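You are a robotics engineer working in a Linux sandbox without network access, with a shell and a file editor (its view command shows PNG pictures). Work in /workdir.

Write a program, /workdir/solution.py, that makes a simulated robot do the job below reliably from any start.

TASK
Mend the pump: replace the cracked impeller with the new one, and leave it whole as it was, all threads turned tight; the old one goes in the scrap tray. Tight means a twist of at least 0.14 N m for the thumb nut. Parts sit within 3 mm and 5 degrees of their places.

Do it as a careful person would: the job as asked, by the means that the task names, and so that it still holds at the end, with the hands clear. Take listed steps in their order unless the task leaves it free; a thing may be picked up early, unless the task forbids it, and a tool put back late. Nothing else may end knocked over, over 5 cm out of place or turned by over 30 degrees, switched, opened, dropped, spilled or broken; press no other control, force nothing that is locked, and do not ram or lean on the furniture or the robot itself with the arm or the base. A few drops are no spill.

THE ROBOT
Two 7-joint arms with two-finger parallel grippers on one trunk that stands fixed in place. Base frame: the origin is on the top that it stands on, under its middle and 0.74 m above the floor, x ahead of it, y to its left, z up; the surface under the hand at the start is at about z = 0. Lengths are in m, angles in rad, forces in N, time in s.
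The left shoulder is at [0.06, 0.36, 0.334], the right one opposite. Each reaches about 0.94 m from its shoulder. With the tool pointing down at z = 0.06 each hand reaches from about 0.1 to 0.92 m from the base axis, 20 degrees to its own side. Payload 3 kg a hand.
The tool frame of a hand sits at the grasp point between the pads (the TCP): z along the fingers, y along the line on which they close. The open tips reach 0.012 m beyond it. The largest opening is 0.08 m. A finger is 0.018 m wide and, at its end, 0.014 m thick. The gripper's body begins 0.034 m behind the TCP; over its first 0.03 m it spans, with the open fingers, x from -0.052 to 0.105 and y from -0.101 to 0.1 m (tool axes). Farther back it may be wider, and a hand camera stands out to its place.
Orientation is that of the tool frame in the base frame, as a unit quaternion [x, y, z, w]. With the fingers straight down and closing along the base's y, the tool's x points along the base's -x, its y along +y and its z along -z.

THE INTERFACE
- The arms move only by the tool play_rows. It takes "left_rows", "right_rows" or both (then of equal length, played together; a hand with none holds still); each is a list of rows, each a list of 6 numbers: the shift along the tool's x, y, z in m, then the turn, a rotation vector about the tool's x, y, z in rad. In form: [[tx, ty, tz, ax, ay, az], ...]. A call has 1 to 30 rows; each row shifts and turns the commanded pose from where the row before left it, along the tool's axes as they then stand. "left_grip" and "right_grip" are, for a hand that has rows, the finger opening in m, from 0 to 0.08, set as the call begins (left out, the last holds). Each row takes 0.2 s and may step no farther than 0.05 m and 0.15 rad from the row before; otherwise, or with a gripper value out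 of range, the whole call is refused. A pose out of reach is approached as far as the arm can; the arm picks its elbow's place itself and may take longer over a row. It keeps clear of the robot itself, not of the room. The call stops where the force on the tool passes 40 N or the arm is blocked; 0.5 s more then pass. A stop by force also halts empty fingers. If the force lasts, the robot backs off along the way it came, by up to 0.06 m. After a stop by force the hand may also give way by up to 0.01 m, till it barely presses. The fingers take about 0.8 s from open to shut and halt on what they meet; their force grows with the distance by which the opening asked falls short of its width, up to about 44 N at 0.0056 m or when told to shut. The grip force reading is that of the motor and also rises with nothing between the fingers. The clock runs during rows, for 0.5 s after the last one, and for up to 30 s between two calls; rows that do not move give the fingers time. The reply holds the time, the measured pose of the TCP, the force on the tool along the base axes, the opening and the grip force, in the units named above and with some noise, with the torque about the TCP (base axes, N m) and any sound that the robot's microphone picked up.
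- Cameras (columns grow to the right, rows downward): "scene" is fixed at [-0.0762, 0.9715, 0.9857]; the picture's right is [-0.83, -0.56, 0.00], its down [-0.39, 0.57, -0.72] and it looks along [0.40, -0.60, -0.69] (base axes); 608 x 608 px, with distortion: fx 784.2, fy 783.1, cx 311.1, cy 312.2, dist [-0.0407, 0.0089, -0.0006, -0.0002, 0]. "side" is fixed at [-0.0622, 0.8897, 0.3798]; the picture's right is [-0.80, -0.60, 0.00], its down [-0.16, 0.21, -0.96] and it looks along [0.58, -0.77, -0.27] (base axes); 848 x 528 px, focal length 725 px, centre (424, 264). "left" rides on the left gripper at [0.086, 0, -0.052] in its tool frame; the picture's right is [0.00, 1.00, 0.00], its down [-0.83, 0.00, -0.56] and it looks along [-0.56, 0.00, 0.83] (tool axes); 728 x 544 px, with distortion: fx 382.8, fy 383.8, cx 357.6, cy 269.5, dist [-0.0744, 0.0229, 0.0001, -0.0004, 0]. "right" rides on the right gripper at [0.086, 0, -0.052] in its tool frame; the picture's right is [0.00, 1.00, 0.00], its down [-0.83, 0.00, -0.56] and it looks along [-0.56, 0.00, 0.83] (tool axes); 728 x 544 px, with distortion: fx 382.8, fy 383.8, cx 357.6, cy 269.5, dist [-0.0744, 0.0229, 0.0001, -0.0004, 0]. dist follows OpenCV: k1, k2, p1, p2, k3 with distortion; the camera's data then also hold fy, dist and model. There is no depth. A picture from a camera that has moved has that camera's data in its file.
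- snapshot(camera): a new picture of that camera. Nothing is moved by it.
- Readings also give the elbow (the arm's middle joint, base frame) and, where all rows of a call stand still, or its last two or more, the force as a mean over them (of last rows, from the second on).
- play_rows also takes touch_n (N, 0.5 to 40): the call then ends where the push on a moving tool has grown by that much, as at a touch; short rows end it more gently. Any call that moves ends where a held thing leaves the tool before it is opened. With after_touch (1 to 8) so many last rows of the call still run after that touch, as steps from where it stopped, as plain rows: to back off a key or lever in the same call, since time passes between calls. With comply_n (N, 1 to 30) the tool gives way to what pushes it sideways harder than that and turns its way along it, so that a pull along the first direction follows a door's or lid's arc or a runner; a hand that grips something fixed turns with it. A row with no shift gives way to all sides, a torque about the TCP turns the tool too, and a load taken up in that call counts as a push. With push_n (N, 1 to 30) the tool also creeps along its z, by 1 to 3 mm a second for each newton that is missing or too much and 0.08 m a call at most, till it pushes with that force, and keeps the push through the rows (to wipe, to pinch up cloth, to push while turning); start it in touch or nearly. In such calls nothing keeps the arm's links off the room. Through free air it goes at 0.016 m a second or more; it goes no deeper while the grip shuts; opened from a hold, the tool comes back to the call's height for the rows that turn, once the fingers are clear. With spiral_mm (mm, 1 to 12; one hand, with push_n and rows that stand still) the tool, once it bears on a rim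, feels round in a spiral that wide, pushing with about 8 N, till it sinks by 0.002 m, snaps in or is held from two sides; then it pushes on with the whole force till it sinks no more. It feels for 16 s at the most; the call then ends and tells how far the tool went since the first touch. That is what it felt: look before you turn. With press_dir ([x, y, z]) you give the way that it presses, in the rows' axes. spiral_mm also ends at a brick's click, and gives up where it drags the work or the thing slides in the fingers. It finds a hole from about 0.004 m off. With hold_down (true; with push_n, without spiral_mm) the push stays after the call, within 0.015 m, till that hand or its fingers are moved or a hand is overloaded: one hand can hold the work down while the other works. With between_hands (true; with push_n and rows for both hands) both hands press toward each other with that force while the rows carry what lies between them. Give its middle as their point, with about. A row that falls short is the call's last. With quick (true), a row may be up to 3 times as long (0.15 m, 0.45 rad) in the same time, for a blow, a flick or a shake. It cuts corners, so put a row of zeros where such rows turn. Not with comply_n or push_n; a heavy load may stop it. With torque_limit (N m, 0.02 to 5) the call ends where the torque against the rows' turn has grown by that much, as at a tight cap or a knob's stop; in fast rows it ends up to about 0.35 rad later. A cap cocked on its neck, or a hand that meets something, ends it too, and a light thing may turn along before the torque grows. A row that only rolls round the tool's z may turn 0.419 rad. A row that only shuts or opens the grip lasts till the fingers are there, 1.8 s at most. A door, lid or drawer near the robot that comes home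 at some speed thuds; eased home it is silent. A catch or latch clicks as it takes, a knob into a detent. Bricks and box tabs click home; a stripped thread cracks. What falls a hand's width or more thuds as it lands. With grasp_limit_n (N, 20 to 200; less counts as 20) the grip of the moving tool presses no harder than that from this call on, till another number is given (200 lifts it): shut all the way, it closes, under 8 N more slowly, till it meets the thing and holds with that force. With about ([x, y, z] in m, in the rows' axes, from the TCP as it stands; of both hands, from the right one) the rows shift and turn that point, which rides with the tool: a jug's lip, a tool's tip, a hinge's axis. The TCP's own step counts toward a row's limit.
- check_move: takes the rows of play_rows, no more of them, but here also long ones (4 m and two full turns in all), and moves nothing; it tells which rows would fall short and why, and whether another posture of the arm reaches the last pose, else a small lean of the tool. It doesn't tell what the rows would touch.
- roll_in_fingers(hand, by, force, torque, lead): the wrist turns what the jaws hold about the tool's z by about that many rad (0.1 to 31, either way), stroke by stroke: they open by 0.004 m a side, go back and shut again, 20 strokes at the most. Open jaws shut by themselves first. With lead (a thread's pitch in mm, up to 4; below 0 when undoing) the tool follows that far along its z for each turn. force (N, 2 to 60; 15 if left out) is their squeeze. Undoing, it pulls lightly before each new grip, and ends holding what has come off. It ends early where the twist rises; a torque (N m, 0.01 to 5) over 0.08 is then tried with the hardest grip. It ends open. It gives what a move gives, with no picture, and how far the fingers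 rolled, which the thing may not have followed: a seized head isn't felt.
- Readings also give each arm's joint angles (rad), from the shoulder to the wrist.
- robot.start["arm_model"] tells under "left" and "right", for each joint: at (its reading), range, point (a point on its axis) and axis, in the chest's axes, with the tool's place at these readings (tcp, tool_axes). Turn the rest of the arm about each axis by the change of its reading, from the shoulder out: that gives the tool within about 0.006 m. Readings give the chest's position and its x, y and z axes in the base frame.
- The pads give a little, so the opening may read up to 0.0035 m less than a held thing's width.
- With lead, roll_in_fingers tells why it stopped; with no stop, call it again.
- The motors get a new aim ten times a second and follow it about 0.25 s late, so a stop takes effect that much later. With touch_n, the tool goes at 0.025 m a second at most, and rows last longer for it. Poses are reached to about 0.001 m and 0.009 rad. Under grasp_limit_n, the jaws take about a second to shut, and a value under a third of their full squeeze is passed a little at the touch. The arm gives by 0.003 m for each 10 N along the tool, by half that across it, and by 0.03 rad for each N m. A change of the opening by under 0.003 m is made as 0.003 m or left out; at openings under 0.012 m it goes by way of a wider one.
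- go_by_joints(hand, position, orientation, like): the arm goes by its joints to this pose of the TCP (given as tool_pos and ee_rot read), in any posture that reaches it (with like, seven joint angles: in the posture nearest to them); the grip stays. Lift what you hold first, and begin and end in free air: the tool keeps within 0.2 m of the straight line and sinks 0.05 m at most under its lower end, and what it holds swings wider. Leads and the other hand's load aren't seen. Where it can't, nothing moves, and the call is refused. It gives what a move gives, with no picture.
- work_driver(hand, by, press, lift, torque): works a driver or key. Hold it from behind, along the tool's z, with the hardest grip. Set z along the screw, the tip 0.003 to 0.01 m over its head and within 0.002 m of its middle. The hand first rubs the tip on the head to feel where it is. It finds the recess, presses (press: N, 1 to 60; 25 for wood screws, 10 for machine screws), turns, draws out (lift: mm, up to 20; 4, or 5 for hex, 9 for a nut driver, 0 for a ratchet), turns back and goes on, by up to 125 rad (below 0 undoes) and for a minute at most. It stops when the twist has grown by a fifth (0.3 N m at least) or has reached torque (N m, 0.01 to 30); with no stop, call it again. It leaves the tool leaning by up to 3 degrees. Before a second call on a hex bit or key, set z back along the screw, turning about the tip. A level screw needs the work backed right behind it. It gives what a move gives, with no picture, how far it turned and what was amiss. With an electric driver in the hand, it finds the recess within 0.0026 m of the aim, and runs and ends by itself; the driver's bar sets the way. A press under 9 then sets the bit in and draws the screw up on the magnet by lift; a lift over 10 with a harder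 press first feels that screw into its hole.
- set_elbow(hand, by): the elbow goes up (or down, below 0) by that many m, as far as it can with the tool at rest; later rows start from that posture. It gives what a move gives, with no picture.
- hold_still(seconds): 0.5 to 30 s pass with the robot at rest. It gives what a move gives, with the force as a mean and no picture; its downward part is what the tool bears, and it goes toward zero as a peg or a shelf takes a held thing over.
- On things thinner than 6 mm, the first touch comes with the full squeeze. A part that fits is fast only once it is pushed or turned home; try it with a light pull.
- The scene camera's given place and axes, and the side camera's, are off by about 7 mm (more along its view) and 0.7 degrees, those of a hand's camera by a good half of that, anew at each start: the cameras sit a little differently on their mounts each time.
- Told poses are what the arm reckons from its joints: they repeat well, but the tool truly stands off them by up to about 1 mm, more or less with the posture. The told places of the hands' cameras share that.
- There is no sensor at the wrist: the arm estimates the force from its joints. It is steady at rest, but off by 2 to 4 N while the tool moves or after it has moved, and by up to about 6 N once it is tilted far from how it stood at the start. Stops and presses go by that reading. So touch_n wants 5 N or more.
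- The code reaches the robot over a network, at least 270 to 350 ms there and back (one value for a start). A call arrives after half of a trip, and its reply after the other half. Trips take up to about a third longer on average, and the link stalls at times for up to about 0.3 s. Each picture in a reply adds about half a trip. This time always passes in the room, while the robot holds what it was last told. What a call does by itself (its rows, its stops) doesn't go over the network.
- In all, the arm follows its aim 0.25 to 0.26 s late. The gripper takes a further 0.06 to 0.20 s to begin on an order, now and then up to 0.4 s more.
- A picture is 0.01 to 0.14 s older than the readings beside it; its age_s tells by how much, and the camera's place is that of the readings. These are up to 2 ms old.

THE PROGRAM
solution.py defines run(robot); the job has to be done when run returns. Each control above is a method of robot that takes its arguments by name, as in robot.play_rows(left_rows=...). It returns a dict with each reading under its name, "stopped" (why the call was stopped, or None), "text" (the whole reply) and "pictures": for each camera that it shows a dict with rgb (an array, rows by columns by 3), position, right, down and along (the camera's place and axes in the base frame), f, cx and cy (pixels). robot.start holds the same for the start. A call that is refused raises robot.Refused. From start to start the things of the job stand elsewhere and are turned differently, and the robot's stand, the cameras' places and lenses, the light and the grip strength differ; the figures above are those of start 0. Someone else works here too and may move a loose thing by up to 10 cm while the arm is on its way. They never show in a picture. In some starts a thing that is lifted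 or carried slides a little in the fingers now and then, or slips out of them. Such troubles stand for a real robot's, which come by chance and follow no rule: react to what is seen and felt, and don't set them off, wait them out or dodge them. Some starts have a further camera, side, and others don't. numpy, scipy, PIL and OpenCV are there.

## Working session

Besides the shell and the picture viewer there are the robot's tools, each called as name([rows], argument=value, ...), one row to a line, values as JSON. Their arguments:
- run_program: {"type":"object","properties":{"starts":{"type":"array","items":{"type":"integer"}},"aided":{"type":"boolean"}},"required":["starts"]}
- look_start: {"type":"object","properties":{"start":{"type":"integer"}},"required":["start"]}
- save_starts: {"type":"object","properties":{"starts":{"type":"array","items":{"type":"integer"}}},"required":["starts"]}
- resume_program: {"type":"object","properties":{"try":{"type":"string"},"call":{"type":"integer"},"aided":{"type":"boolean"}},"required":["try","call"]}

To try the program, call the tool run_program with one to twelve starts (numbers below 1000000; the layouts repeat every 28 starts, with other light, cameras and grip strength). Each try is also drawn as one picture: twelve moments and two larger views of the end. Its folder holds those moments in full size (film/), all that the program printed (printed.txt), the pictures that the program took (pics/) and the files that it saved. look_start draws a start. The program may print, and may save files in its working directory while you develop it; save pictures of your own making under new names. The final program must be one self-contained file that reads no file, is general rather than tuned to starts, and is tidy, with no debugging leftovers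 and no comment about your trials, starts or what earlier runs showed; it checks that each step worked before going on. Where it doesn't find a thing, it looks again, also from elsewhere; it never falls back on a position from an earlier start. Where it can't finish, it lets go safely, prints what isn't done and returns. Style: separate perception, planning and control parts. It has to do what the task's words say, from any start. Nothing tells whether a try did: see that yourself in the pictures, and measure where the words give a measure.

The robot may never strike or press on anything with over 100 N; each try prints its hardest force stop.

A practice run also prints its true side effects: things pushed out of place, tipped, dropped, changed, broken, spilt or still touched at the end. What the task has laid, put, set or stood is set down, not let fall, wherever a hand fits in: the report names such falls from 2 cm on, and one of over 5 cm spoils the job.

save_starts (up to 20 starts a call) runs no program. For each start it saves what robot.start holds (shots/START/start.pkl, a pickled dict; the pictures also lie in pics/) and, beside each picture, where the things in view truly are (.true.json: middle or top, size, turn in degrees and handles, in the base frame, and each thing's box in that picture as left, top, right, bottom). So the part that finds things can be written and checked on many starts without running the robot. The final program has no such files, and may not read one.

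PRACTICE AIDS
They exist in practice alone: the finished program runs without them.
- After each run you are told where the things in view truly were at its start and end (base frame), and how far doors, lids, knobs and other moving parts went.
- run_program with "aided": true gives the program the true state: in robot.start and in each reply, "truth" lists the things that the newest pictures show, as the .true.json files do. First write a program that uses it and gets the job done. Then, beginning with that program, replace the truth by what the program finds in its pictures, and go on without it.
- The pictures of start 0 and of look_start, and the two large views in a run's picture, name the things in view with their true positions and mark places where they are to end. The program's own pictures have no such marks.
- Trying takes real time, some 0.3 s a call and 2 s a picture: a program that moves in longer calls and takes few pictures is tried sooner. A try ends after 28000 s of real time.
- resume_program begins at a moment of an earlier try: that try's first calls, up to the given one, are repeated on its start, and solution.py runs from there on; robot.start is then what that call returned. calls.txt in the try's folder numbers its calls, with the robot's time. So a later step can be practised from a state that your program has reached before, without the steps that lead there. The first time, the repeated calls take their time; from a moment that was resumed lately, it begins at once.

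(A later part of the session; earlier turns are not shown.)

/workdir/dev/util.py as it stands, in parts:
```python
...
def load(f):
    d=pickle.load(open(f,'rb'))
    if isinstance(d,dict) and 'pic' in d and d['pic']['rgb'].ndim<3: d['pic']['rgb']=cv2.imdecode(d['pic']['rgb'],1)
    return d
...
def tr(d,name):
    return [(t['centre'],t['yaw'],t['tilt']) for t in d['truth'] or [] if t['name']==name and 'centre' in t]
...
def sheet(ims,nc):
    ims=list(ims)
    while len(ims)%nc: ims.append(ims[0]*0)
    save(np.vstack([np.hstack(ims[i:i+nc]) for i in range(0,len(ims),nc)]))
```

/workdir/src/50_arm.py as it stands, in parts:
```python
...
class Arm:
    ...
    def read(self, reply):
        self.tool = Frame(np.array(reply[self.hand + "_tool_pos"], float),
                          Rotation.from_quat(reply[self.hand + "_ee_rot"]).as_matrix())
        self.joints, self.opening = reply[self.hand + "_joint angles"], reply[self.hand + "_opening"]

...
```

run_program(starts=[70,58,39,51,53,55,40,28,31,35,38,45], aided=true)

```text
start 70: the program ran to its end; ended at 1512 s after 607 calls; force stops 0; side effects: none; picture: runs/026_start70/film.png
truly, at the start (base frame, m): pump jig middle [0.214, 0.11, 0.047], turned -84.0 degrees; pump housing middle [0.224, 0.103, 0.081], turned -84.0 degrees; new impeller middle [0.28, 0.399, 0.015], turned -118.0 degrees; thumb nut middle [0.26, 0.115, 0.091], turned -84.0 degrees; thumb nut middle [0.187, 0.147, 0.091], turned -84.0 degrees; thumb nut middle [0.196, 0.068, 0.091], turned -84.0 degrees; scrap top [0.3, -0.154, 0.004], turned -75.0 degrees; pump leaflet middle [0.495, -0.002, 0.133], turned -92.0 degrees; yellow t-shirt middle [0.275, 0.614, 0.035], its own corners (two of the hem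, then the upper outer ends) [[0.28, 0.694, 0.002], [0.298, 0.618, 0.001], [0.177, 0.597, 0.001], [0.348, 0.674, 0.003]], the middle of its top edge [0.222, 0.522, 0.002], 17% lying open; spares tray middle [0.272, 0.364, 0.01], turned -118.0 degrees
truly, at the end (base frame, m): pump jig middle [0.213, 0.109, 0.047], turned -83.0 degrees; pump housing middle [0.224, 0.102, 0.081], turned -83.0 degrees; new impeller middle [0.213, 0.109, 0.068], turned -158.0 degrees; thumb nut middle [0.259, 0.114, 0.091], turned 19.0 degrees; thumb nut middle [0.186, 0.145, 0.091], turned -30.0 degrees; thumb nut middle [0.293, -0.013, 0.007], turned -153.0 degrees; cracked impeller middle [0.302, -0.153, 0.015], turned -137.0 degrees; scrap top [0.3, -0.154, 0.004], turned -75.0 degrees; yellow t-shirt middle [0.275, 0.614, 0.035], its own corners (two of the hem, then the upper outer ends) [[0.28, 0.694, 0.002], [0.298, 0.618, 0.001], [0.177, 0.597, 0.001], [0.348, 0.674, 0.003]], the middle of its top edge [0.222, 0.522, 0.002], 17% lying open
take off thumb nut 2: the thumb nut slipped out of the fingers
take off thumb nut 3: the thumb nut slipped out of the fingers
screw on thumb nut 3: the thumb nut has been moved
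screw on thumb nut 3: no hand can get at the thumb nut
screw on thumb nut 3: the thumb nut has been moved
screw on thumb nut 3: the thumb nut has been moved
screw on thumb nut 3: the thumb nut has been moved
screw on thumb nut 3: the thumb nut has been moved
screw on thumb nut 3: the thumb nut has been moved
screw on thumb nut 3: the thumb nut has been moved
screw on thumb nut 3: the thumb nut has been moved
screw on thumb nut 3: the thumb nut has been moved
Not done: screw on thumb nut 3; tighten thumb nut 1; tighten thumb nut 2; tighten thumb nut 3; check the pump; draw the hands clear

start 58: the program ran to its end; ended at 1332 s after 557 calls; force stops 0; side effects: none; picture: runs/026_start58/film.png
truly, at the start (base frame, m): pump jig middle [0.231, 0.074, 0.047], turned -114.0 degrees; pump housing middle [0.237, 0.063, 0.081], turned -114.0 degrees; new impeller middle [0.285, 0.402, 0.015], turned -122.0 degrees; thumb nut middle [0.273, 0.056, 0.091], turned -114.0 degrees; thumb nut middle [0.226, 0.12, 0.091], turned -114.0 degrees; thumb nut middle [0.194, 0.047, 0.091], turned -114.0 degrees; scrap top [0.298, -0.138, 0.004], turned -96.0 degrees; pump leaflet middle [0.502, 0.168, 0.133], turned -90.0 degrees; scrap tray middle [0.298, -0.138, 0.01], turned -96.0 degrees; spares tray middle [0.275, 0.367, 0.01], turned -122.0 degrees; yellow t-shirt middle [0.275, 0.614, 0.035], its own corners (two of the hem, then the upper outer ends) [[0.28, 0.694, 0.002], [0.298, 0.618, 0.001], [0.177, 0.597, 0.001], [0.348, 0.674, 0.003]], the middle of its top edge [0.222, 0.522, 0.002], 17% lying open
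truly, at the end (base frame, m): pump jig middle [0.232, 0.073, 0.047], turned -115.0 degrees; pump housing middle [0.237, 0.061, 0.081], turned -115.0 degrees; new impeller middle [0.232, 0.073, 0.068], turned 55.0 degrees; thumb nut middle [0.273, 0.053, 0.091], turned -66.0 degrees; thumb nut middle [0.228, 0.119, 0.091], turned -73.0 degrees; thumb nut middle [0.194, 0.047, 0.091], turned -151.0 degrees; cracked impeller middle [0.299, -0.137, 0.015], turned -162.0 degrees; scrap top [0.298, -0.138, 0.004], turned -96.0 degrees; yellow t-shirt middle [0.275, 0.614, 0.035], its own corners (two of the hem, then the upper outer ends) [[0.28, 0.694, 0.002], [0.298, 0.618, 0.001], [0.177, 0.597, 0.001], [0.348, 0.674, 0.003]], the middle of its top edge [0.222, 0.522, 0.002], 17% lying open
screw on thumb nut 1: a move was refused: it found no way there; nothing moved
The pump is mended.

start 39: the program ran to its end; ended at 1287 s after 546 calls; force stops 0; side effects: none; picture: runs/026_start39/film.png
truly, at the start (base frame, m): pump jig middle [0.196, 0.07, 0.047], turned -104.0 degrees; pump housing middle [0.204, 0.06, 0.081], turned -104.0 degrees; new impeller middle [0.278, 0.419, 0.015], turned -84.0 degrees; thumb nut middle [0.241, 0.059, 0.091], turned -104.0 degrees; thumb nut middle [0.184, 0.114, 0.091], turned -104.0 degrees; thumb nut middle [0.164, 0.037, 0.091], turned -104.0 degrees; scrap top [0.327, -0.19, 0.004], turned -53.0 degrees; pump leaflet middle [0.498, 0.136, 0.133], turned -92.0 degrees; yellow t-shirt middle [0.275, 0.614, 0.035], its own corners (two of the hem, then the upper outer ends) [[0.279, 0.694, 0.002], [0.298, 0.619, 0.001], [0.176, 0.597, 0.001], [0.348, 0.674, 0.003]], the middle of its top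 edge [0.222, 0.522, 0.002], 17% lying open; spares tray middle [0.292, 0.385, 0.01], turned -84.0 degrees; scrap tray middle [0.327, -0.19, 0.01], turned -53.0 degrees
truly, at the end (base frame, m): pump jig middle [0.196, 0.067, 0.047], turned -105.0 degrees; pump housing middle [0.203, 0.057, 0.081], turned -105.0 degrees; new impeller middle [0.196, 0.067, 0.068], turned -46.0 degrees; thumb nut middle [0.241, 0.055, 0.091], turned -54.0 degrees; thumb nut middle [0.185, 0.111, 0.091], turned -40.0 degrees; thumb nut middle [0.163, 0.035, 0.091], turned 29.0 degrees; cracked impeller middle [0.325, -0.186, 0.015], turned -99.0 degrees; scrap top [0.327, -0.19, 0.004], turned -53.0 degrees; yellow t-shirt middle [0.275, 0.614, 0.035], its own corners (two of the hem, then the upper outer ends) [[0.279, 0.694, 0.002], [0.298, 0.619, 0.001], [0.176, 0.597, 0.001], [0.348, 0.674, 0.003]], the middle of its top edge [0.222, 0.522, 0.002], 17% lying open
The pump is mended.

start 51: the program ran to its end; ended at 1026 s after 387 calls; force stops 0; side effects: none; picture: runs/026_start51/film.png
truly, at the start (base frame, m): pump jig middle [0.311, 0.02, 0.047], turned -93.0 degrees; pump housing middle [0.32, 0.012, 0.081], turned -93.0 degrees; new impeller middle [0.352, 0.297, 0.015], turned -88.0 degrees; thumb nut middle [0.357, 0.018, 0.091], turned -93.0 degrees; thumb nut middle [0.29, 0.061, 0.091], turned -93.0 degrees; thumb nut middle [0.286, -0.018, 0.091], turned -93.0 degrees; cracked impeller middle [0.311, 0.02, 0.068], turned -93.0 degrees; scrap top [0.323, -0.312, 0.004], turned -96.0 degrees; pump leaflet middle [0.549, -0.04, 0.133], turned -90.0 degrees; spares tray middle [0.363, 0.262, 0.01], turned -88.0 degrees; scrap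 tray middle [0.323, -0.312, 0.01], turned -96.0 degrees; yellow t-shirt middle [0.325, 0.514, 0.035], its own corners (two of the hem, then the upper outer ends) [[0.33, 0.594, 0.002], [0.348, 0.518, 0.001], [0.227, 0.497, 0.001], [0.398, 0.574, 0.003]], the middle of its top edge [0.272, 0.422, 0.002], 17% lying open
truly, at the end (base frame, m): pump jig middle [0.311, 0.02, 0.047], turned -92.0 degrees; pump housing middle [0.196, 0.085, 0.03], turned 164.0 degrees; new impeller middle [0.311, 0.02, 0.068], turned -119.0 degrees; thumb nut middle [0.285, -0.116, 0.007], turned 9.0 degrees; thumb nut middle [0.334, -0.127, 0.007], turned -107.0 degrees; thumb nut middle [0.254, 0.173, 0.007], turned -162.0 degrees; cracked impeller middle [0.323, -0.311, 0.015], turned -63.0 degrees; scrap top [0.323, -0.312, 0.004], turned -96.0 degrees; yellow t-shirt middle [0.325, 0.514, 0.035], its own corners (two of the hem, then the upper outer ends) [[0.33, 0.594, 0.002], [0.348, 0.518, 0.001], [0.227, 0.497, 0.001], [0.398, 0.574, 0.003]], the middle of its top edge [0.272, 0.422, 0.002], 17% lying open
put the housing back: the housing slipped out of the fingers
put the housing back: the housing has been moved
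put the housing back: a move was refused: it found no way there; nothing moved
put the housing back: the housing has been moved
put the housing back: the housing has been moved
put the housing back: the housing has been moved
put the housing back: the housing has been moved
put the housing back: the housing has been moved
put the housing back: the housing has been moved
put the housing back: the housing has been moved
Not done: put the housing back; screw on thumb nut 1; screw on thumb nut 2; screw on thumb nut 3; tighten thumb nut 1; tighten thumb nut 2; tighten thumb nut 3; check the pump; draw the hands clear

start 53: the program ran to its end; ended at 1233 s after 535 calls; force stops 0; side effects: none; picture: runs/026_start53/film.png
truly, at the start (base frame, m): pump jig middle [0.342, 0.106, 0.047], turned -78.0 degrees; pump housing middle [0.353, 0.1, 0.081], turned -78.0 degrees; new impeller middle [0.383, 0.355, 0.015], turned -94.0 degrees; thumb nut middle [0.387, 0.115, 0.091], turned -78.0 degrees; thumb nut middle [0.312, 0.14, 0.091], turned -78.0 degrees; thumb nut middle [0.328, 0.062, 0.091], turned -78.0 degrees; cracked impeller middle [0.342, 0.106, 0.068], turned -78.0 degrees; scrap top [0.342, -0.187, 0.004], turned -81.0 degrees; pump leaflet middle [0.603, 0.105, 0.133], turned -88.0 degrees; spares tray middle [0.391, 0.32, 0.01], turned -94.0 degrees; yellow t-shirt middle [0.375, 0.614, 0.035], its own corners (two of the hem, then the upper outer ends) [[0.379, 0.694, 0.002], [0.398, 0.619, 0.001], [0.276, 0.597, 0.001], [0.448, 0.674, 0.003]], the middle of its top edge [0.322, 0.522, 0.002], 17% lying open; scrap tray middle [0.342, -0.187, 0.01], turned -81.0 degrees
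truly, at the end (base frame, m): pump jig middle [0.341, 0.106, 0.047], turned -79.0 degrees; pump housing middle [0.353, 0.1, 0.081], turned -78.0 degrees; new impeller middle [0.341, 0.106, 0.068], turned 157.0 degrees; thumb nut middle [0.386, 0.115, 0.091], turned -50.0 degrees; thumb nut middle [0.311, 0.14, 0.091], turned -27.0 degrees; thumb nut middle [0.327, 0.062, 0.091], turned 87.0 degrees; cracked impeller middle [0.338, -0.181, 0.015], turned -54.0 degrees; scrap top [0.342, -0.187, 0.004], turned -81.0 degrees; yellow t-shirt middle [0.375, 0.614, 0.035], its own corners (two of the hem, then the upper outer ends) [[0.379, 0.694, 0.002], [0.398, 0.619, 0.001], [0.276, 0.597, 0.001], [0.448, 0.674, 0.003]], the middle of its top edge [0.322, 0.522, 0.002], 17% lying open
The pump is mended.

start 55: the program ran to its end; ended at 1305 s after 554 calls; force stops 1, the hardest at 40 N; side effects: none; picture: runs/026_start55/film.png
truly, at the start (base frame, m): pump jig middle [0.233, 0.019, 0.047], turned -56.0 degrees; pump housing middle [0.246, 0.018, 0.081], turned -56.0 degrees; new impeller middle [0.358, 0.281, 0.015], turned -95.0 degrees; thumb nut middle [0.272, 0.045, 0.091], turned -56.0 degrees; thumb nut middle [0.192, 0.04, 0.091], turned -56.0 degrees; thumb nut middle [0.236, -0.027, 0.091], turned -56.0 degrees; cracked impeller middle [0.233, 0.019, 0.068], turned -56.0 degrees; scrap top [0.348, -0.303, 0.004], turned -77.0 degrees; pump leaflet middle [0.565, 0.066, 0.133], turned -86.0 degrees; scrap tray middle [0.348, -0.303, 0.01], turned -77.0 degrees; spares tray middle [0.365, 0.245, 0.01], turned -95.0 degrees; yellow t-shirt middle [0.325, 0.514, 0.035], its own corners (two of the hem, then the upper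 outer ends) [[0.33, 0.594, 0.002], [0.348, 0.518, 0.001], [0.227, 0.497, 0.001], [0.398, 0.574, 0.003]], the middle of its top edge [0.272, 0.422, 0.002], 17% lying open
truly, at the end (base frame, m): pump jig middle [0.229, 0.016, 0.047], turned -57.0 degrees; pump housing middle [0.242, 0.013, 0.081], turned -58.0 degrees; new impeller middle [0.229, 0.016, 0.068], turned -96.0 degrees; thumb nut middle [0.268, 0.04, 0.091], turned -15.0 degrees; thumb nut middle [0.189, 0.037, 0.091], turned -57.0 degrees; thumb nut middle [0.232, -0.03, 0.091], turned -144.0 degrees; cracked impeller middle [0.35, -0.302, 0.015], turned -14.0 degrees; scrap top [0.348, -0.304, 0.004], turned -77.0 degrees; yellow t-shirt middle [0.325, 0.514, 0.035], its own corners (two of the hem, then the upper outer ends) [[0.33, 0.594, 0.002], [0.348, 0.518, 0.001], [0.227, 0.497, 0.001], [0.398, 0.574, 0.003]], the middle of its top edge [0.272, 0.422, 0.002], 17% lying open
put the housing back: the housing has been moved
screw on thumb nut 3: stopped in row 1 (right hand): the force on the tool passed its limit at 40 N (the readings are from after the stop); the commanded pose is now the measured one
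The pump is mended.

start 40: the program ran to its end; ended at 1333 s after 552 calls; force stops 0; side effects: none; picture: runs/026_start40/film.png
truly, at the start (base frame, m): pump jig middle [0.188, 0.019, 0.047], turned -125.0 degrees; pump housing middle [0.192, 0.007, 0.081], turned -125.0 degrees; new impeller middle [0.286, 0.321, 0.015], turned -115.0 degrees; thumb nut middle [0.226, -0.007, 0.091], turned -125.0 degrees; thumb nut middle [0.192, 0.065, 0.091], turned -125.0 degrees; thumb nut middle [0.147, 0.0, 0.091], turned -125.0 degrees; cracked impeller middle [0.188, 0.019, 0.068], turned -125.0 degrees; scrap top [0.269, -0.274, 0.004], turned -112.0 degrees; pump leaflet middle [0.5, 0.053, 0.133], turned -89.0 degrees; spares tray middle [0.28, 0.285, 0.01], turned -115.0 degrees; yellow t-shirt middle [0.275, 0.514, 0.035], its own corners (two of the hem, then the upper outer ends) [[0.279, 0.594, 0.002], [0.298, 0.519, 0.001], [0.177, 0.497, 0.001], [0.348, 0.574, 0.003]], the middle of its top edge [0.222, 0.422, 0.002], 17% lying open
truly, at the end (base frame, m): pump jig middle [0.188, 0.018, 0.047], turned -126.0 degrees; pump housing middle [0.191, 0.006, 0.081], turned -126.0 degrees; new impeller middle [0.188, 0.018, 0.068], turned -89.0 degrees; thumb nut middle [0.225, -0.009, 0.091], turned -80.0 degrees; thumb nut middle [0.193, 0.064, 0.091], turned -86.0 degrees; thumb nut middle [0.146, -0.001, 0.091], turned -127.0 degrees; cracked impeller middle [0.269, -0.276, 0.015], turned -128.0 degrees; scrap top [0.269, -0.275, 0.004], turned -112.0 degrees; yellow t-shirt middle [0.275, 0.514, 0.035], its own corners (two of the hem, then the upper outer ends) [[0.279, 0.594, 0.002], [0.298, 0.519, 0.001], [0.177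, 0.497, 0.001], [0.348, 0.574, 0.003]], the middle of its top edge [0.222, 0.422, 0.002], 17% lying open
screw on thumb nut 1: a move was refused: it found no way there; nothing moved
The pump is mended.

start 28: the program ran to its end; ended at 1262 s after 562 calls; force stops 0; side effects: none; picture: runs/026_start28/film.png
truly, at the start (base frame, m): pump jig middle [0.284, 0.13, 0.047], turned -134.0 degrees; pump housing middle [0.285, 0.118, 0.081], turned -134.0 degrees; new impeller middle [0.351, 0.391, 0.015], turned -109.0 degrees; thumb nut middle [0.317, 0.098, 0.091], turned -134.0 degrees; thumb nut middle [0.295, 0.175, 0.091], turned -134.0 degrees; thumb nut middle [0.24, 0.118, 0.091], turned -134.0 degrees; scrap top [0.343, -0.191, 0.004], turned -61.0 degrees; pump leaflet middle [0.565, 0.075, 0.133], turned -90.0 degrees; yellow t-shirt middle [0.325, 0.614, 0.035], its own corners (two of the hem, then the upper outer ends) [[0.33, 0.694, 0.002], [0.348, 0.618, 0.001], [0.227, 0.597, 0.001], [0.398, 0.674, 0.003]], the middle of its top edge [0.272, 0.522, 0.002], 17% lying open; spares tray middle [0.349, 0.355, 0.01], turned -109.0 degrees; scrap tray middle [0.343, -0.191, 0.01], turned -61.0 degrees
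truly, at the end (base frame, m): pump jig middle [0.282, 0.129, 0.047], turned -136.0 degrees; pump housing middle [0.283, 0.116, 0.081], turned -135.0 degrees; thumb nut middle [0.314, 0.096, 0.091], turned -90.0 degrees; thumb nut middle [0.294, 0.173, 0.091], turned -88.0 degrees; thumb nut middle [0.237, 0.117, 0.091], turned -119.0 degrees; cracked impeller middle [0.343, -0.193, 0.015], turned -170.0 degrees; scrap top [0.343, -0.191, 0.004], turned -61.0 degrees; yellow t-shirt middle [0.325, 0.614, 0.035], its own corners (two of the hem, then the upper outer ends) [[0.33, 0.694, 0.002], [0.348, 0.618, 0.001], [0.227, 0.597, 0.001], [0.398, 0.674, 0.003]], the middle of its top edge [0.272, 0.522, 0.002], 17% lying open
screw on thumb nut 1: out of reach
screw on thumb nut 1: a move was refused: it found no way there; nothing moved
screw on thumb nut 1: no hand can get at the thumb nut
screw on thumb nut 1: no hand can get at the thumb nut
screw on thumb nut 1: no hand can get at the thumb nut
The pump is mended.

start 31: the program ran to its end; ended at 1288 s after 536 calls; force stops 0; side effects: none; picture: runs/026_start31/film.png
truly, at the start (base frame, m): pump jig middle [0.4, 0.105, 0.047], turned -94.0 degrees; pump housing middle [0.409, 0.096, 0.081], turned -94.0 degrees; new impeller middle [0.375, 0.397, 0.015], turned -110.0 degrees; thumb nut middle [0.446, 0.102, 0.091], turned -94.0 degrees; thumb nut middle [0.38, 0.146, 0.091], turned -94.0 degrees; thumb nut middle [0.375, 0.066, 0.091], turned -94.0 degrees; cracked impeller middle [0.4, 0.105, 0.068], turned -94.0 degrees; scrap top [0.379, -0.183, 0.004], turned -98.0 degrees; pump leaflet middle [0.616, 0.089, 0.133], turned -93.0 degrees; scrap tray middle [0.379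, -0.183, 0.01], turned -98.0 degrees; spares tray middle [0.373, 0.361, 0.01], turned -110.0 degrees; yellow t-shirt middle [0.375, 0.614, 0.035], its own corners (two of the hem, then the upper outer ends) [[0.379, 0.694, 0.002], [0.398, 0.619, 0.001], [0.276, 0.597, 0.001], [0.448, 0.674, 0.003]], the middle of its top edge [0.322, 0.522, 0.002], 17% lying open
truly, at the end (base frame, m): pump jig middle [0.399, 0.101, 0.047], turned -94.0 degrees; pump housing middle [0.408, 0.093, 0.081], turned -94.0 degrees; new impeller middle [0.399, 0.101, 0.068], turned 138.0 degrees; thumb nut middle [0.445, 0.098, 0.091], turned -52.0 degrees; thumb nut middle [0.379, 0.142, 0.091], turned -29.0 degrees; thumb nut middle [0.373, 0.063, 0.091], turned 171.0 degrees; cracked impeller middle [0.385, -0.176, 0.015], turned -92.0 degrees; scrap top [0.38, -0.183, 0.004], turned -98.0 degrees; yellow t-shirt middle [0.375, 0.614, 0.035], its own corners (two of the hem, then the upper outer ends) [[0.379, 0.694, 0.002], [0.398, 0.619, 0.001], [0.276, 0.597, 0.001], [0.448, 0.674, 0.003]], the middle of its top edge [0.322, 0.522, 0.002], 17% lying open
The pump is mended.

start 35: the program ran to its end; ended at 1228 s after 523 calls; force stops 1, the hardest at 60 N; side effects: none; picture: runs/026_start35/film.png
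truly, at the start (base frame, m): pump jig middle [0.206, -0.083, 0.047], turned -128.0 degrees; pump housing middle [0.208, -0.095, 0.081], turned -128.0 degrees; new impeller middle [0.392, 0.272, 0.015], turned -94.0 degrees; thumb nut middle [0.242, -0.111, 0.091], turned -128.0 degrees; thumb nut middle [0.212, -0.037, 0.091], turned -128.0 degrees; thumb nut middle [0.163, -0.1, 0.091], turned -128.0 degrees; cracked impeller middle [0.206, -0.083, 0.068], turned -128.0 degrees; scrap top [0.444, -0.348, 0.004], turned -86.0 degrees; pump leaflet middle [0.607, 0.018, 0.133], turned -87.0 degrees; scrap tray middle [0.444, -0.348, 0.01], turned -86.0 degrees; spares tray middle [0.4, 0.237, 0.01], turned -94.0 degrees
truly, at the end (base frame, m): pump jig middle [0.214, -0.085, 0.046], turned -135.0 degrees; pump housing middle [0.222, -0.1, 0.079], turned -138.0 degrees; new impeller middle [0.22, -0.087, 0.066], turned 96.0 degrees; thumb nut middle [0.257, -0.12, 0.078], turned 18.0 degrees; thumb nut middle [0.198, -0.676, 0.01], turned 63.0 degrees; thumb nut middle [0.322, 0.012, 0.007], turned -68.0 degrees; cracked impeller middle [0.443, -0.352, 0.015], turned 107.0 degrees; scrap top [0.444, -0.349, 0.004], turned -86.0 degrees
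take off thumb nut 2: the thumb nut slipped out of the fingers
put the housing back: the housing has been moved
screw on thumb nut 2: the thumb nut has been moved
screw on thumb nut 2: the thumb nut has been moved
screw on thumb nut 2: the thumb nut has been moved
screw on thumb nut 2: the thumb nut has been moved
screw on thumb nut 2: the thumb nut has been moved
screw on thumb nut 2: the thumb nut has been moved
screw on thumb nut 2: the thumb nut has been moved
screw on thumb nut 2: the thumb nut slipped out of the fingers
screw on thumb nut 2: no hand can get at the thumb nut
screw on thumb nut 2: the thumb nut isn't to be seen standing anywhere near
Not done: screw on thumb nut 2; screw on thumb nut 3; tighten thumb nut 1; tighten thumb nut 2; tighten thumb nut 3; check the pump; draw the hands clear

start 38: the program ran to its end; ended at 212 s after 146 calls; force stops 0; side effects: none; picture: runs/026_start38/film.png
truly, at the start (base frame, m): pump jig middle [0.228, -0.005, 0.047], turned -114.0 degrees; pump housing middle [0.234, -0.016, 0.081], turned -114.0 degrees; new impeller middle [0.352, 0.34, 0.015], turned -107.0 degrees; thumb nut middle [0.27, -0.024, 0.091], turned -114.0 degrees; thumb nut middle [0.223, 0.041, 0.091], turned -114.0 degrees; thumb nut middle [0.191, -0.032, 0.091], turned -114.0 degrees; cracked impeller middle [0.228, -0.005, 0.068], turned -114.0 degrees; scrap top [0.293, -0.235, 0.004], turned -79.0 degrees; pump leaflet middle [0.561, -0.006, 0.133], turned -90.0 degrees; spares tray middle [0.351, 0.303, 0.01], turned -107.0 degrees; scrap tray middle [0.293, -0.235, 0.01], turned -79.0 degrees
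truly, at the end (base frame, m): pump jig middle [0.228, -0.005, 0.047], turned -114.0 degrees; pump housing middle [0.234, -0.016, 0.081], turned -114.0 degrees; new impeller middle [0.352, 0.34, 0.015], turned -107.0 degrees; thumb nut middle [0.27, -0.024, 0.091], turned -114.0 degrees; thumb nut middle [0.223, 0.041, 0.091], turned -114.0 degrees; thumb nut middle [0.191, -0.032, 0.091], turned -114.0 degrees; cracked impeller middle [0.228, -0.005, 0.068], turned -114.0 degrees; scrap top [0.293, -0.235, 0.004], turned -79.0 degrees; yellow t-shirt middle [0.325, 0.564, 0.035], its own corners (two of the hem, then the upper outer ends) [[0.33, 0.644, 0.002], [0.348, 0.568, 0.001], [0.227, 0.547, 0.001], [0.398, 0.624, 0.003]], the middle of its top edge [0.272, 0.472, 0.002], 17% lying open
  return _methods._mean(a, axis=axis, dtype=dtype,
  ret = um.true_divide(
solution.py:237: RuntimeWarning: invalid value encountered in cast
  return np.ravel_multi_index(np.int32(grades), (16, 16, 16), mode="clip")
find the pump and the trays: the pump, its leaflet and both trays aren't all to be seen
measure the pump: the pump isn't to be seen
measure the pump: the pump isn't to be seen
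measure the pump: the pump isn't to be seen
measure the pump: the pump isn't to be seen
measure the pump: the pump isn't to be seen
measure the pump: the pump isn't to be seen
measure the pump: the pump isn't to be seen
measure the pump: the pump isn't to be seen
measure the pump: the pump isn't to be seen
measure the pump: the pump isn't to be seen
Not done: measure the pump; choose where to lay the parts; take off thumb nut 1; take off thumb nut 2; take off thumb nut 3; take off the housing; put the cracked impeller in the scrap tray; fit the new impeller; put the housing back; screw on thumb nut 1; screw on thumb nut 2; screw on thumb nut 3; tighten thumb nut 1; tighten thumb nut 2; tighten thumb nut 3; check the pump; draw the hands clear

start 45: the program ran to its end; ended at 1284 s after 549 calls; force stops 0; side effects: none; picture: runs/026_start45/film.png
truly, at the start (base frame, m): pump jig middle [0.175, -0.14, 0.047], turned -79.0 degrees; pump housing middle [0.186, -0.146, 0.081], turned -79.0 degrees; new impeller middle [0.261, 0.191, 0.015], turned -82.0 degrees; thumb nut middle [0.22, -0.131, 0.091], turned -79.0 degrees; thumb nut middle [0.145, -0.106, 0.091], turned -79.0 degrees; thumb nut middle [0.16, -0.184, 0.091], turned -79.0 degrees; scrap top [0.349, -0.338, 0.004], turned -87.0 degrees; pump leaflet middle [0.513, -0.013, 0.133], turned -85.0 degrees; scrap tray middle [0.349, -0.338, 0.01], turned -87.0 degrees
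truly, at the end (base frame, m): pump jig middle [0.177, -0.14, 0.047], turned -77.0 degrees; pump housing middle [0.188, -0.146, 0.081], turned -77.0 degrees; new impeller middle [0.177, -0.14, 0.068], turned 124.0 degrees; thumb nut middle [0.221, -0.13, 0.091], turned -27.0 degrees; thumb nut middle [0.145, -0.106, 0.091], turned -19.0 degrees; thumb nut middle [0.163, -0.184, 0.091], turned 83.0 degrees; cracked impeller middle [0.343, -0.331, 0.015], turned -23.0 degrees; scrap top [0.35, -0.339, 0.004], turned -87.0 degrees
The pump is mended.
```

```bash
cd /workdir; cat dev/lg.py dev/util.py; cat runs/026_start70/note.txt | tail -70 | cut -c1-200
```

```text
import pickle,sys,numpy as np
np.set_printoptions(precision=4,suppress=True,linewidth=250)
def show(run,a,b,name=None,only=None):
    for e in pickle.load(open(f'/workdir/runs/{run}/log.pkl','rb')):
        if not a<=e['n']<=b: continue
        r=e['r']; st='>'.join(e['stack'][-2:])
        if only and only not in '>'.join(e['stack']): continue
        if e['name']=='snapshot': o='look '+st
        else:
            h=e['hand']; p=np.array(r[h+'_tool_pos'])
            o='%s %s %s e%s y%.2f l%.2f F%s Mz%.2f op%.4f'%(h[0],'J' if e['name']=='go_by_joints' else e['stack'][-1] if e['stack'][-1]!='slide' else e['stack'][-2],p,np.round((p-e['cmd'])*1e3,1),e['goal'][1],e['goal'][2],np.array(r[h+'_contact_force']),r[h+'_moment'][2],r[h+'_opening'])
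            if r['stopped']: o+=' STOP' if 'asked' in r['stopped'] else ' STOP '+r['stopped'][:90]
            x=[l for l in r['text'].split('\n') if not l.startswith(('head pan','left_','right_','chest','time_s','truth','left joints','right joints','stopped'))]
            if x: o+=' '+'|'.join(x)[:100]
        if name:
            t=[t for t in r.get('truth',[]) if name in t['name'] and 'centre' in t]
            if t and e['name']!='snapshot': t=sorted(t,key=lambda t:np.linalg.norm(np.array(t['centre'])-p))[:1]
            o+=''.join(' T%s %d %d'%(t['centre'],t['yaw'],t['tilt']) for t in t)
        print(e['n'],o)
if __name__=='__main__': show(sys.argv[1],int(sys.argv[2]),int(sys.argv[3]),*sys.argv[4:])
import pickle,glob,time,sys
for f in sorted(glob.glob('/workdir/src/[1-6]*.py')): exec(open(f).read())
np.set_printoptions(precision=4,suppress=True,linewidth=200)
def load(f):
    d=pickle.load(open(f,'rb'))
    if isinstance(d,dict) and 'pic' in d and d['pic']['rgb'].ndim<3: d['pic']['rgb']=cv2.imdecode(d['pic']['rgb'],1)
    return d
def mk(d,mount=None,gains=None):
    if isinstance(d,str): d=load(d)
    return View(d['pic'],Frame(d['p'],d['R']),d['opening'],d.get('mount',np.zeros(6)) if mount is None else mount,d.get('gains',np.ones(3)) if gains is None else gains)
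def tr(d,name):
    return [(t['centre'],t['yaw'],t['tilt']) for t in d['truth'] or [] if t['name']==name and 'centre' in t]
def draw(view,P,k=2,col=(0,255,0),gamma=0.7,around=None,half=110):
    im=cv2.resize(np.uint8(255*(np.clip(view.rgb,0,255)/255)**gamma),None,fx=k,fy=k,interpolation=cv2.INTER_CUBIC)
    for u in view.project(np.vstack(P)): cv2.circle(im,tuple(int(a) for a in np.round((u+0.5)*k-0.5)),1,col,-1)
    if around is not None:
        u=np.clip(view.project(around).astype(int),half,[728-half,544-half]); im=im[k*(u[1]-half):k*(u[1]+half),k*(u[0]-half):k*(u[0]+half)]
    return im[::-1,::-1]
def pts(outline,frame,view): return [frame.point(e.points) for e in outline(frame,view)]
def save(im): cv2.imwrite('/workdir/pics/a.png',np.ascontiguousarray(im[:,:,::-1]))
def sheet(ims,nc):
    ims=list(ims)
    while len(ims)%nc: ims.append(ims[0]*0)
    save(np.vstack([np.hstack(ims[i:i+nc]) for i in range(0,len(ims),nc)]))
   386 refine_pump  [0.2129 0.109  0.    ] yaw -83.3 tilt 0.0
== screw on thumb nut 3 call 437 t 1052.9
   445 find_part thumb nut None
SETBACK call 445 the thumb nut has been moved
   453 search_tray red [ 0.3005 -0.151   0.    ] yaw 105.0 tilt 0.0
   453 find_part thumb nut [0.4261 0.1294 0.    ] yaw 0.0 tilt 0.0
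SETBACK call 453 no hand can get at the thumb nut
   457 search_tray blue None
   457 find_part thumb nut [ 0.2946 -0.0111 -0.    ] yaw -0.0 tilt 0.0
   462 find_part thumb nut None
SETBACK call 462 the thumb nut has been moved
   470 search_tray red [ 0.3  -0.15  0.  ] yaw 105.0 tilt 0.0
   470 find_part thumb nut None
   472 search_tray red [ 0.301 -0.152  0.   ] yaw 106.0 tilt 0.0
   472 find_part thumb nut None
   474 search_tray red None
   474 find_part thumb nut [ 0.2919 -0.0138  0.    ] yaw 0.0 tilt 0.0
   482 find_part thumb nut None
SETBACK call 482 the thumb nut has been moved
   490 search_tray red [ 0.3005 -0.151   0.    ] yaw 105.0 tilt 0.0
   490 find_part thumb nut None
   492 search_tray red [ 0.3    -0.1515  0.    ] yaw 106.0 tilt 0.0
   492 find_part thumb nut None
   494 search_tray red None
   494 find_part thumb nut [ 0.2919 -0.0136  0.    ] yaw -0.0 tilt 0.0
   502 find_part thumb nut None
SETBACK call 502 the thumb nut has been moved
   510 search_tray red [ 0.301  -0.1505  0.    ] yaw 105.0 tilt 0.0
   510 find_part thumb nut None
   512 search_tray red [ 0.3005 -0.1525  0.    ] yaw 106.0 tilt 0.0
   512 find_part thumb nut None
   514 search_tray red None
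   514 find_part thumb nut [ 0.292  -0.0137  0.    ] yaw 0.0 tilt 0.0
   522 find_part thumb nut None
SETBACK call 522 the thumb nut has been moved
   530 search_tray red [ 0.3015 -0.15    0.    ] yaw 105.0 tilt 0.0
   530 find_part thumb nut None
   532 search_tray red [ 0.2995 -0.1525  0.    ] yaw 106.0 tilt 0.0
   532 find_part thumb nut None
   534 search_tray red None
   534 find_part thumb nut [ 0.2921 -0.0135  0.    ] yaw 0.0 tilt 0.0
   542 find_part thumb nut None
SETBACK call 542 the thumb nut has been moved
   550 search_tray red [ 0.3005 -0.15    0.    ] yaw 105.0 tilt 0.0
   550 find_part thumb nut None
   552 search_tray red [ 0.3   -0.152  0.   ] yaw 106.0 tilt 0.0
   552 find_part thumb nut None
   554 search_tray red None
   554 find_part thumb nut [ 0.2918 -0.0137  0.    ] yaw -0.0 tilt 0.0
   562 find_part thumb nut None
SETBACK call 562 the thumb nut has been moved
   570 search_tray red [ 0.301 -0.151  0.   ] yaw 105.0 tilt 0.0
   570 find_part thumb nut None
   572 search_tray red [ 0.3005 -0.1515  0.    ] yaw 106.0 tilt 0.0
   572 find_part thumb nut None
   574 search_tray red None
   574 find_part thumb nut [ 0.2919 -0.0136  0.    ] yaw -0.0 tilt 0.0
   582 find_part thumb nut None
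SETBACK call 582 the thumb nut has been moved
   590 search_tray red [ 0.3    -0.1505  0.    ] yaw 105.0 tilt 0.0
   590 find_part thumb nut None
   592 search_tray red [ 0.301  -0.1525  0.    ] yaw 105.0 tilt 0.0
   592 find_part thumb nut None
   594 search_tray red None
   594 find_part thumb nut [ 0.2922 -0.0137  0.    ] yaw -0.0 tilt 0.0
   602 find_part thumb nut None
SETBACK call 602 the thumb nut has been moved
== put the parts down call 602 t 1497.9
== let go call 604 t 1501.5
== draw the hands clear call 604 t 1501.5
```

```bash
cd /workdir; cat runs/026_start38/note.txt | head -30 | cut -c1-200; ls runs/026_start38 | head -30; ls runs/026_start38/pics | head
```

```text
== find the pump and the trays call 0 t 0.0
   4 search_pump  [ 0.2295 -0.0055  0.    ] yaw -115.0 tilt 0.0
   4 search_leaflet  [0.4645 0.2395 0.    ] yaw 0.0 tilt 0.0
   4 search_tray blue [0.3545 0.3025 0.    ] yaw 73.0 tilt 0.0
   4 search_tray red None
   8 search_pump  None
   8 search_tray blue [0.3545 0.3025 0.    ] yaw 73.0 tilt 0.0
   8 search_tray red None
   12 search_pump  [ 0.2295 -0.0055  0.    ] yaw -115.0 tilt 0.0
   12 search_leaflet  [0.4645 0.1645 0.    ] yaw 2.0 tilt 0.0
   12 search_tray blue [0.3545 0.3025 0.    ] yaw 73.0 tilt 0.0
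   12 search_tray red None
SETBACK call 12 the pump, its leaflet and both trays aren't all to be seen
   16 search_pump  [ 0.2295 -0.0055  0.    ] yaw -115.0 tilt 0.0
   16 search_leaflet  [0.4645 0.2395 0.    ] yaw 0.0 tilt 0.0
   16 search_tray blue [0.3545 0.3025 0.    ] yaw 73.0 tilt 0.0
   16 search_tray red None
   20 search_pump  None
   20 search_tray blue [0.3545 0.3025 0.    ] yaw 73.0 tilt 0.0
   20 search_tray red [0.3545 0.3025 0.    ] yaw 73.0 tilt 0.0
   24 search_pump  [ 0.2295 -0.0055  0.    ] yaw -115.0 tilt 0.0
   24 search_leaflet  [0.4645 0.1845 0.    ] yaw 2.0 tilt 0.0
   24 search_tray blue [0.3545 0.3025 0.    ] yaw 73.0 tilt 0.0
   24 search_tray red [0.3545 0.3025 0.    ] yaw 73.0 tilt 0.0
== measure the pump call 24 t 38.6
   27 search_pump  None
   29 search_pump  None
   31 search_pump  None
   33 search_pump  None
   35 search_pump  None
calls.txt
film
film.png
log.pkl
note.txt
pics
printed.txt
solution.py
v0003.pkl
v0004.pkl
v0007.pkl
v0008.pkl
v0011.pkl
v0012.pkl
v0015.pkl
v0016.pkl
v0019.pkl
v0020.pkl
v0023.pkl
v0024.pkl
v0027.pkl
v0029.pkl
v0031.pkl
v0033.pkl
v0035.pkl
v0037.pkl
v0039.pkl
v0041.pkl
v0043.pkl
v0045.pkl
000_left.json
000_left.png
000_right.json
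000_right.png
000_scene.json
000_scene.png
000_side.json
000_side.png
003_left.json
003_left.png
```

```bash
cd /workdir; cat > /tmp/a.py <<'E'
exec(open('/workdir/dev/util.py').read())
ims=[]
for n in (3,4,7,8):
    d=load('runs/026_start38/v%04d.pkl'%n); print(n,d['hand'],d['gains']); ims.append(d['pic']['rgb'][::-1,::-1])
    rgb = cv2.GaussianBlur(np.asarray(d['pic']["rgb"], np.float32), (0, 0), 1.0)[::4, ::4].reshape(-1, 3) + 6
    hues = np.log(rgb[:, [0, 2]] / rgb[:, [1]]); H,x,y=np.histogram2d(*hues.T,bins=60,range=[[-.3,.9],[-.9,.3]])
    i,j=np.unravel_index(H.argmax(),H.shape); print(x[i],y[j],H.max()/len(hues), np.median(rgb,0))
sheet(ims,2)
E
python /tmp/a.py
```

```text
3 left [1.0609 1.     0.9103]
0.16000000000000003 -0.18000000000000005 0.10528442146089205 [140.8843 120.771  101.9423]
4 right [nan  1. nan]
0.020000000000000018 -0.09999999999999998 0.11966709760827408 [107.5336 107.4426 101.516 ]
7 left [1.0609 1.     0.9103]
0.16000000000000003 -0.18000000000000005 0.09663865546218488 [145.5535 127.4062 106.5329]
8 right [nan  1. nan]
0.020000000000000018 -0.09999999999999998 0.10273917259211376 [119.4261 115.9043 109.7574]
```

View /workdir/pics/a.png

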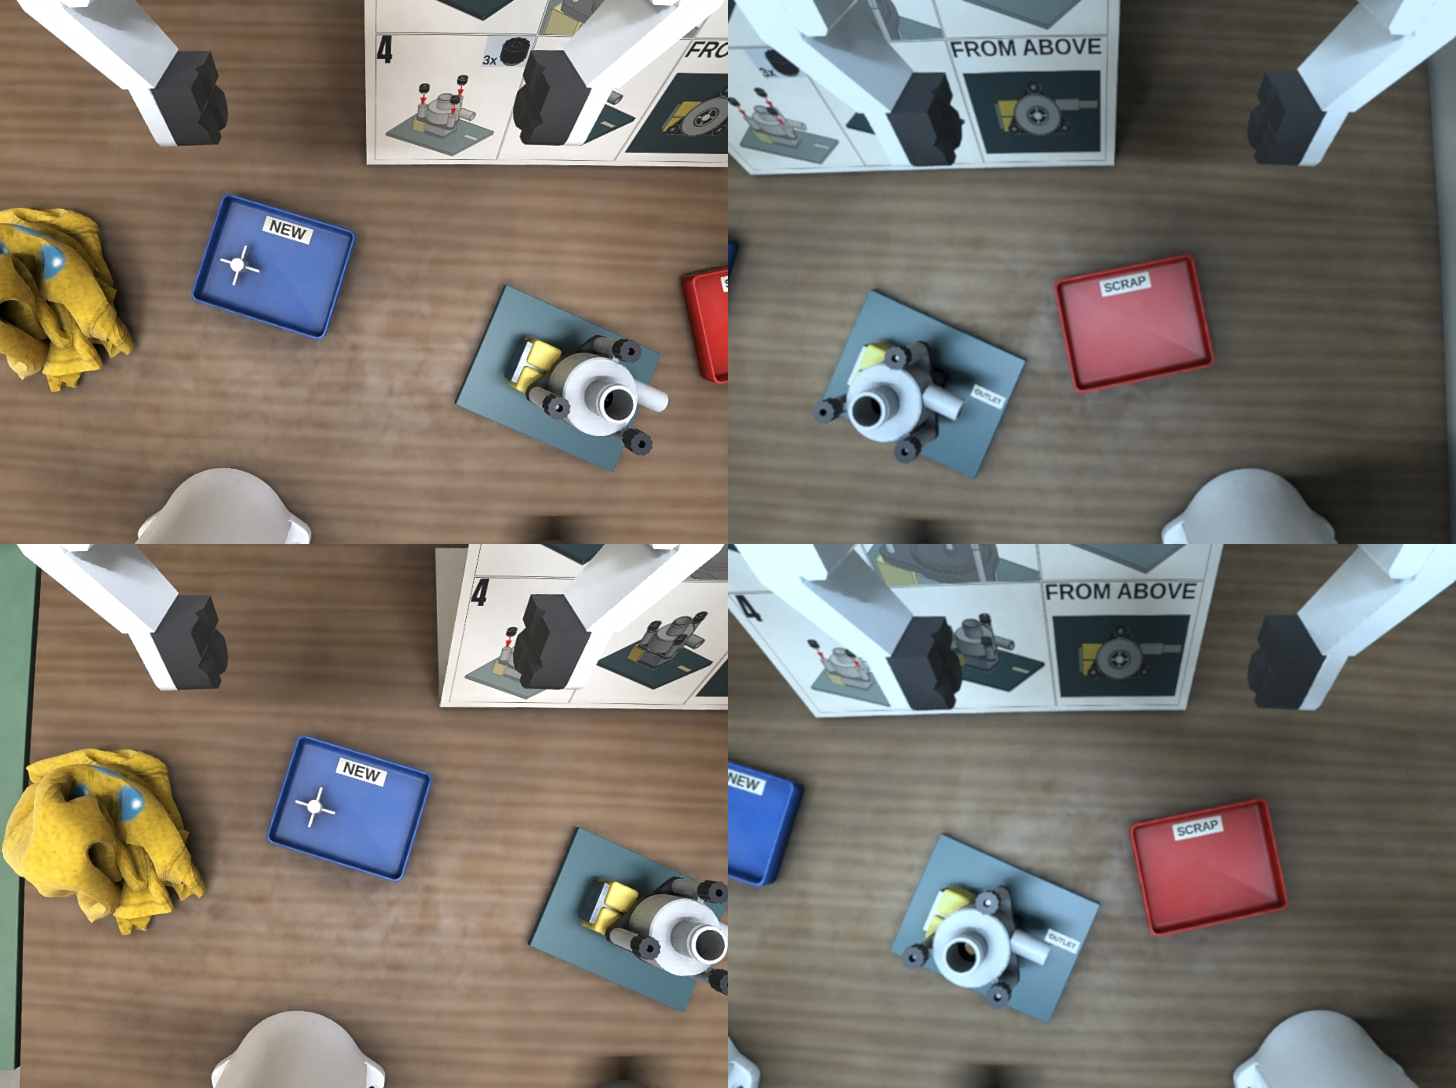

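```bash
cd /workdir; grep -n -B3 -A6 "slipped" runs/026_start70/note.txt | cut -c1-160; cat > /tmp/a.py <<'E'
exec(open('/workdir/dev/util.py').read())
ims=[]
for n in (445,453,457,462,470,474):
    d=load('runs/026_start70/v%04d.pkl'%n); print(n,d['hand'],d['gains'],d['p'],tr(d,'thumb nut')); ims.append(d['pic']['rgb'][::-1,::-1])
sheet(ims,2)
E
python /tmp/a.py
```

```text
17-   86 find_part thumb nut [0.3081 0.2155 0.    ] yaw -0.0 tilt 0.0
18-== take off thumb nut 2 call 86 t 216.4
19-   91 refine_pump  [0.2131 0.1095 0.    ] yaw -83.7 tilt 0.0
20:SETBACK call 144 the thumb nut slipped out of the fingers
21-   148 search_tray red [ 0.3005 -0.151   0.    ] yaw 107.0 tilt 0.0
22-   148 find_part thumb nut [ 0.2106 -0.0299  0.    ] yaw 0.0 tilt 0.0
23-== take off thumb nut 3 call 148 t 363.5
24-   154 refine_pump  [ 0.2127  0.11   -0.    ] yaw -83.4 tilt 0.0
25:SETBACK call 208 the thumb nut slipped out of the fingers
26-   212 search_tray red [ 0.3015 -0.1515  0.    ] yaw 105.0 tilt 0.0
27-   212 find_part thumb nut None
28-   214 search_tray red [ 0.301 -0.152  0.   ] yaw 105.0 tilt 0.0
29-   214 find_part thumb nut None
30-   216 search_tray red None
31-   216 find_part thumb nut None
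445 left [1.0068 1.     1.0156] [ 0.2451 -0.0424  0.0537] [([0.259, 0.114, 0.091], 19.0, 0), ([0.186, 0.145, 0.091], -30.0, 0), ([0.293, -0.013, 0.007], -153.0, 180)]
453 right [1.0255 1.     0.9886] [0.2722 0.0052 0.1519] [([0.259, 0.114, 0.091], 19.0, 0), ([0.186, 0.145, 0.091], -30.0, 0), ([0.293, -0.013, 0.007], -153.0, 180)]
457 left [1.0068 1.     1.0156] [0.41   0.1389 0.1638] [([0.259, 0.114, 0.091], 19.0, 0), ([0.186, 0.145, 0.091], -30.0, 0), ([0.293, -0.013, 0.007], -153.0, 180)]
462 left [1.0068 1.     1.0156] [ 0.2942 -0.011   0.0554] [([0.259, 0.114, 0.091], 19.0, 0), ([0.186, 0.145, 0.091], -30.0, 0), ([0.293, -0.013, 0.007], -153.0, 180)]
470 right [1.0255 1.     0.9886] [0.3247 0.0338 0.1528] [([0.259, 0.114, 0.091], 19.0, 0), ([0.186, 0.145, 0.091], -30.0, 0), ([0.293, -0.013, 0.007], -153.0, 180)]
474 right [1.0255 1.     0.9886] [ 0.4034 -0.0219  0.2055] [([0.259, 0.114, 0.091], 19.0, 0), ([0.186, 0.145, 0.091], -30.0, 0), ([0.293, -0.013, 0.007], -153.0, 180)]
```

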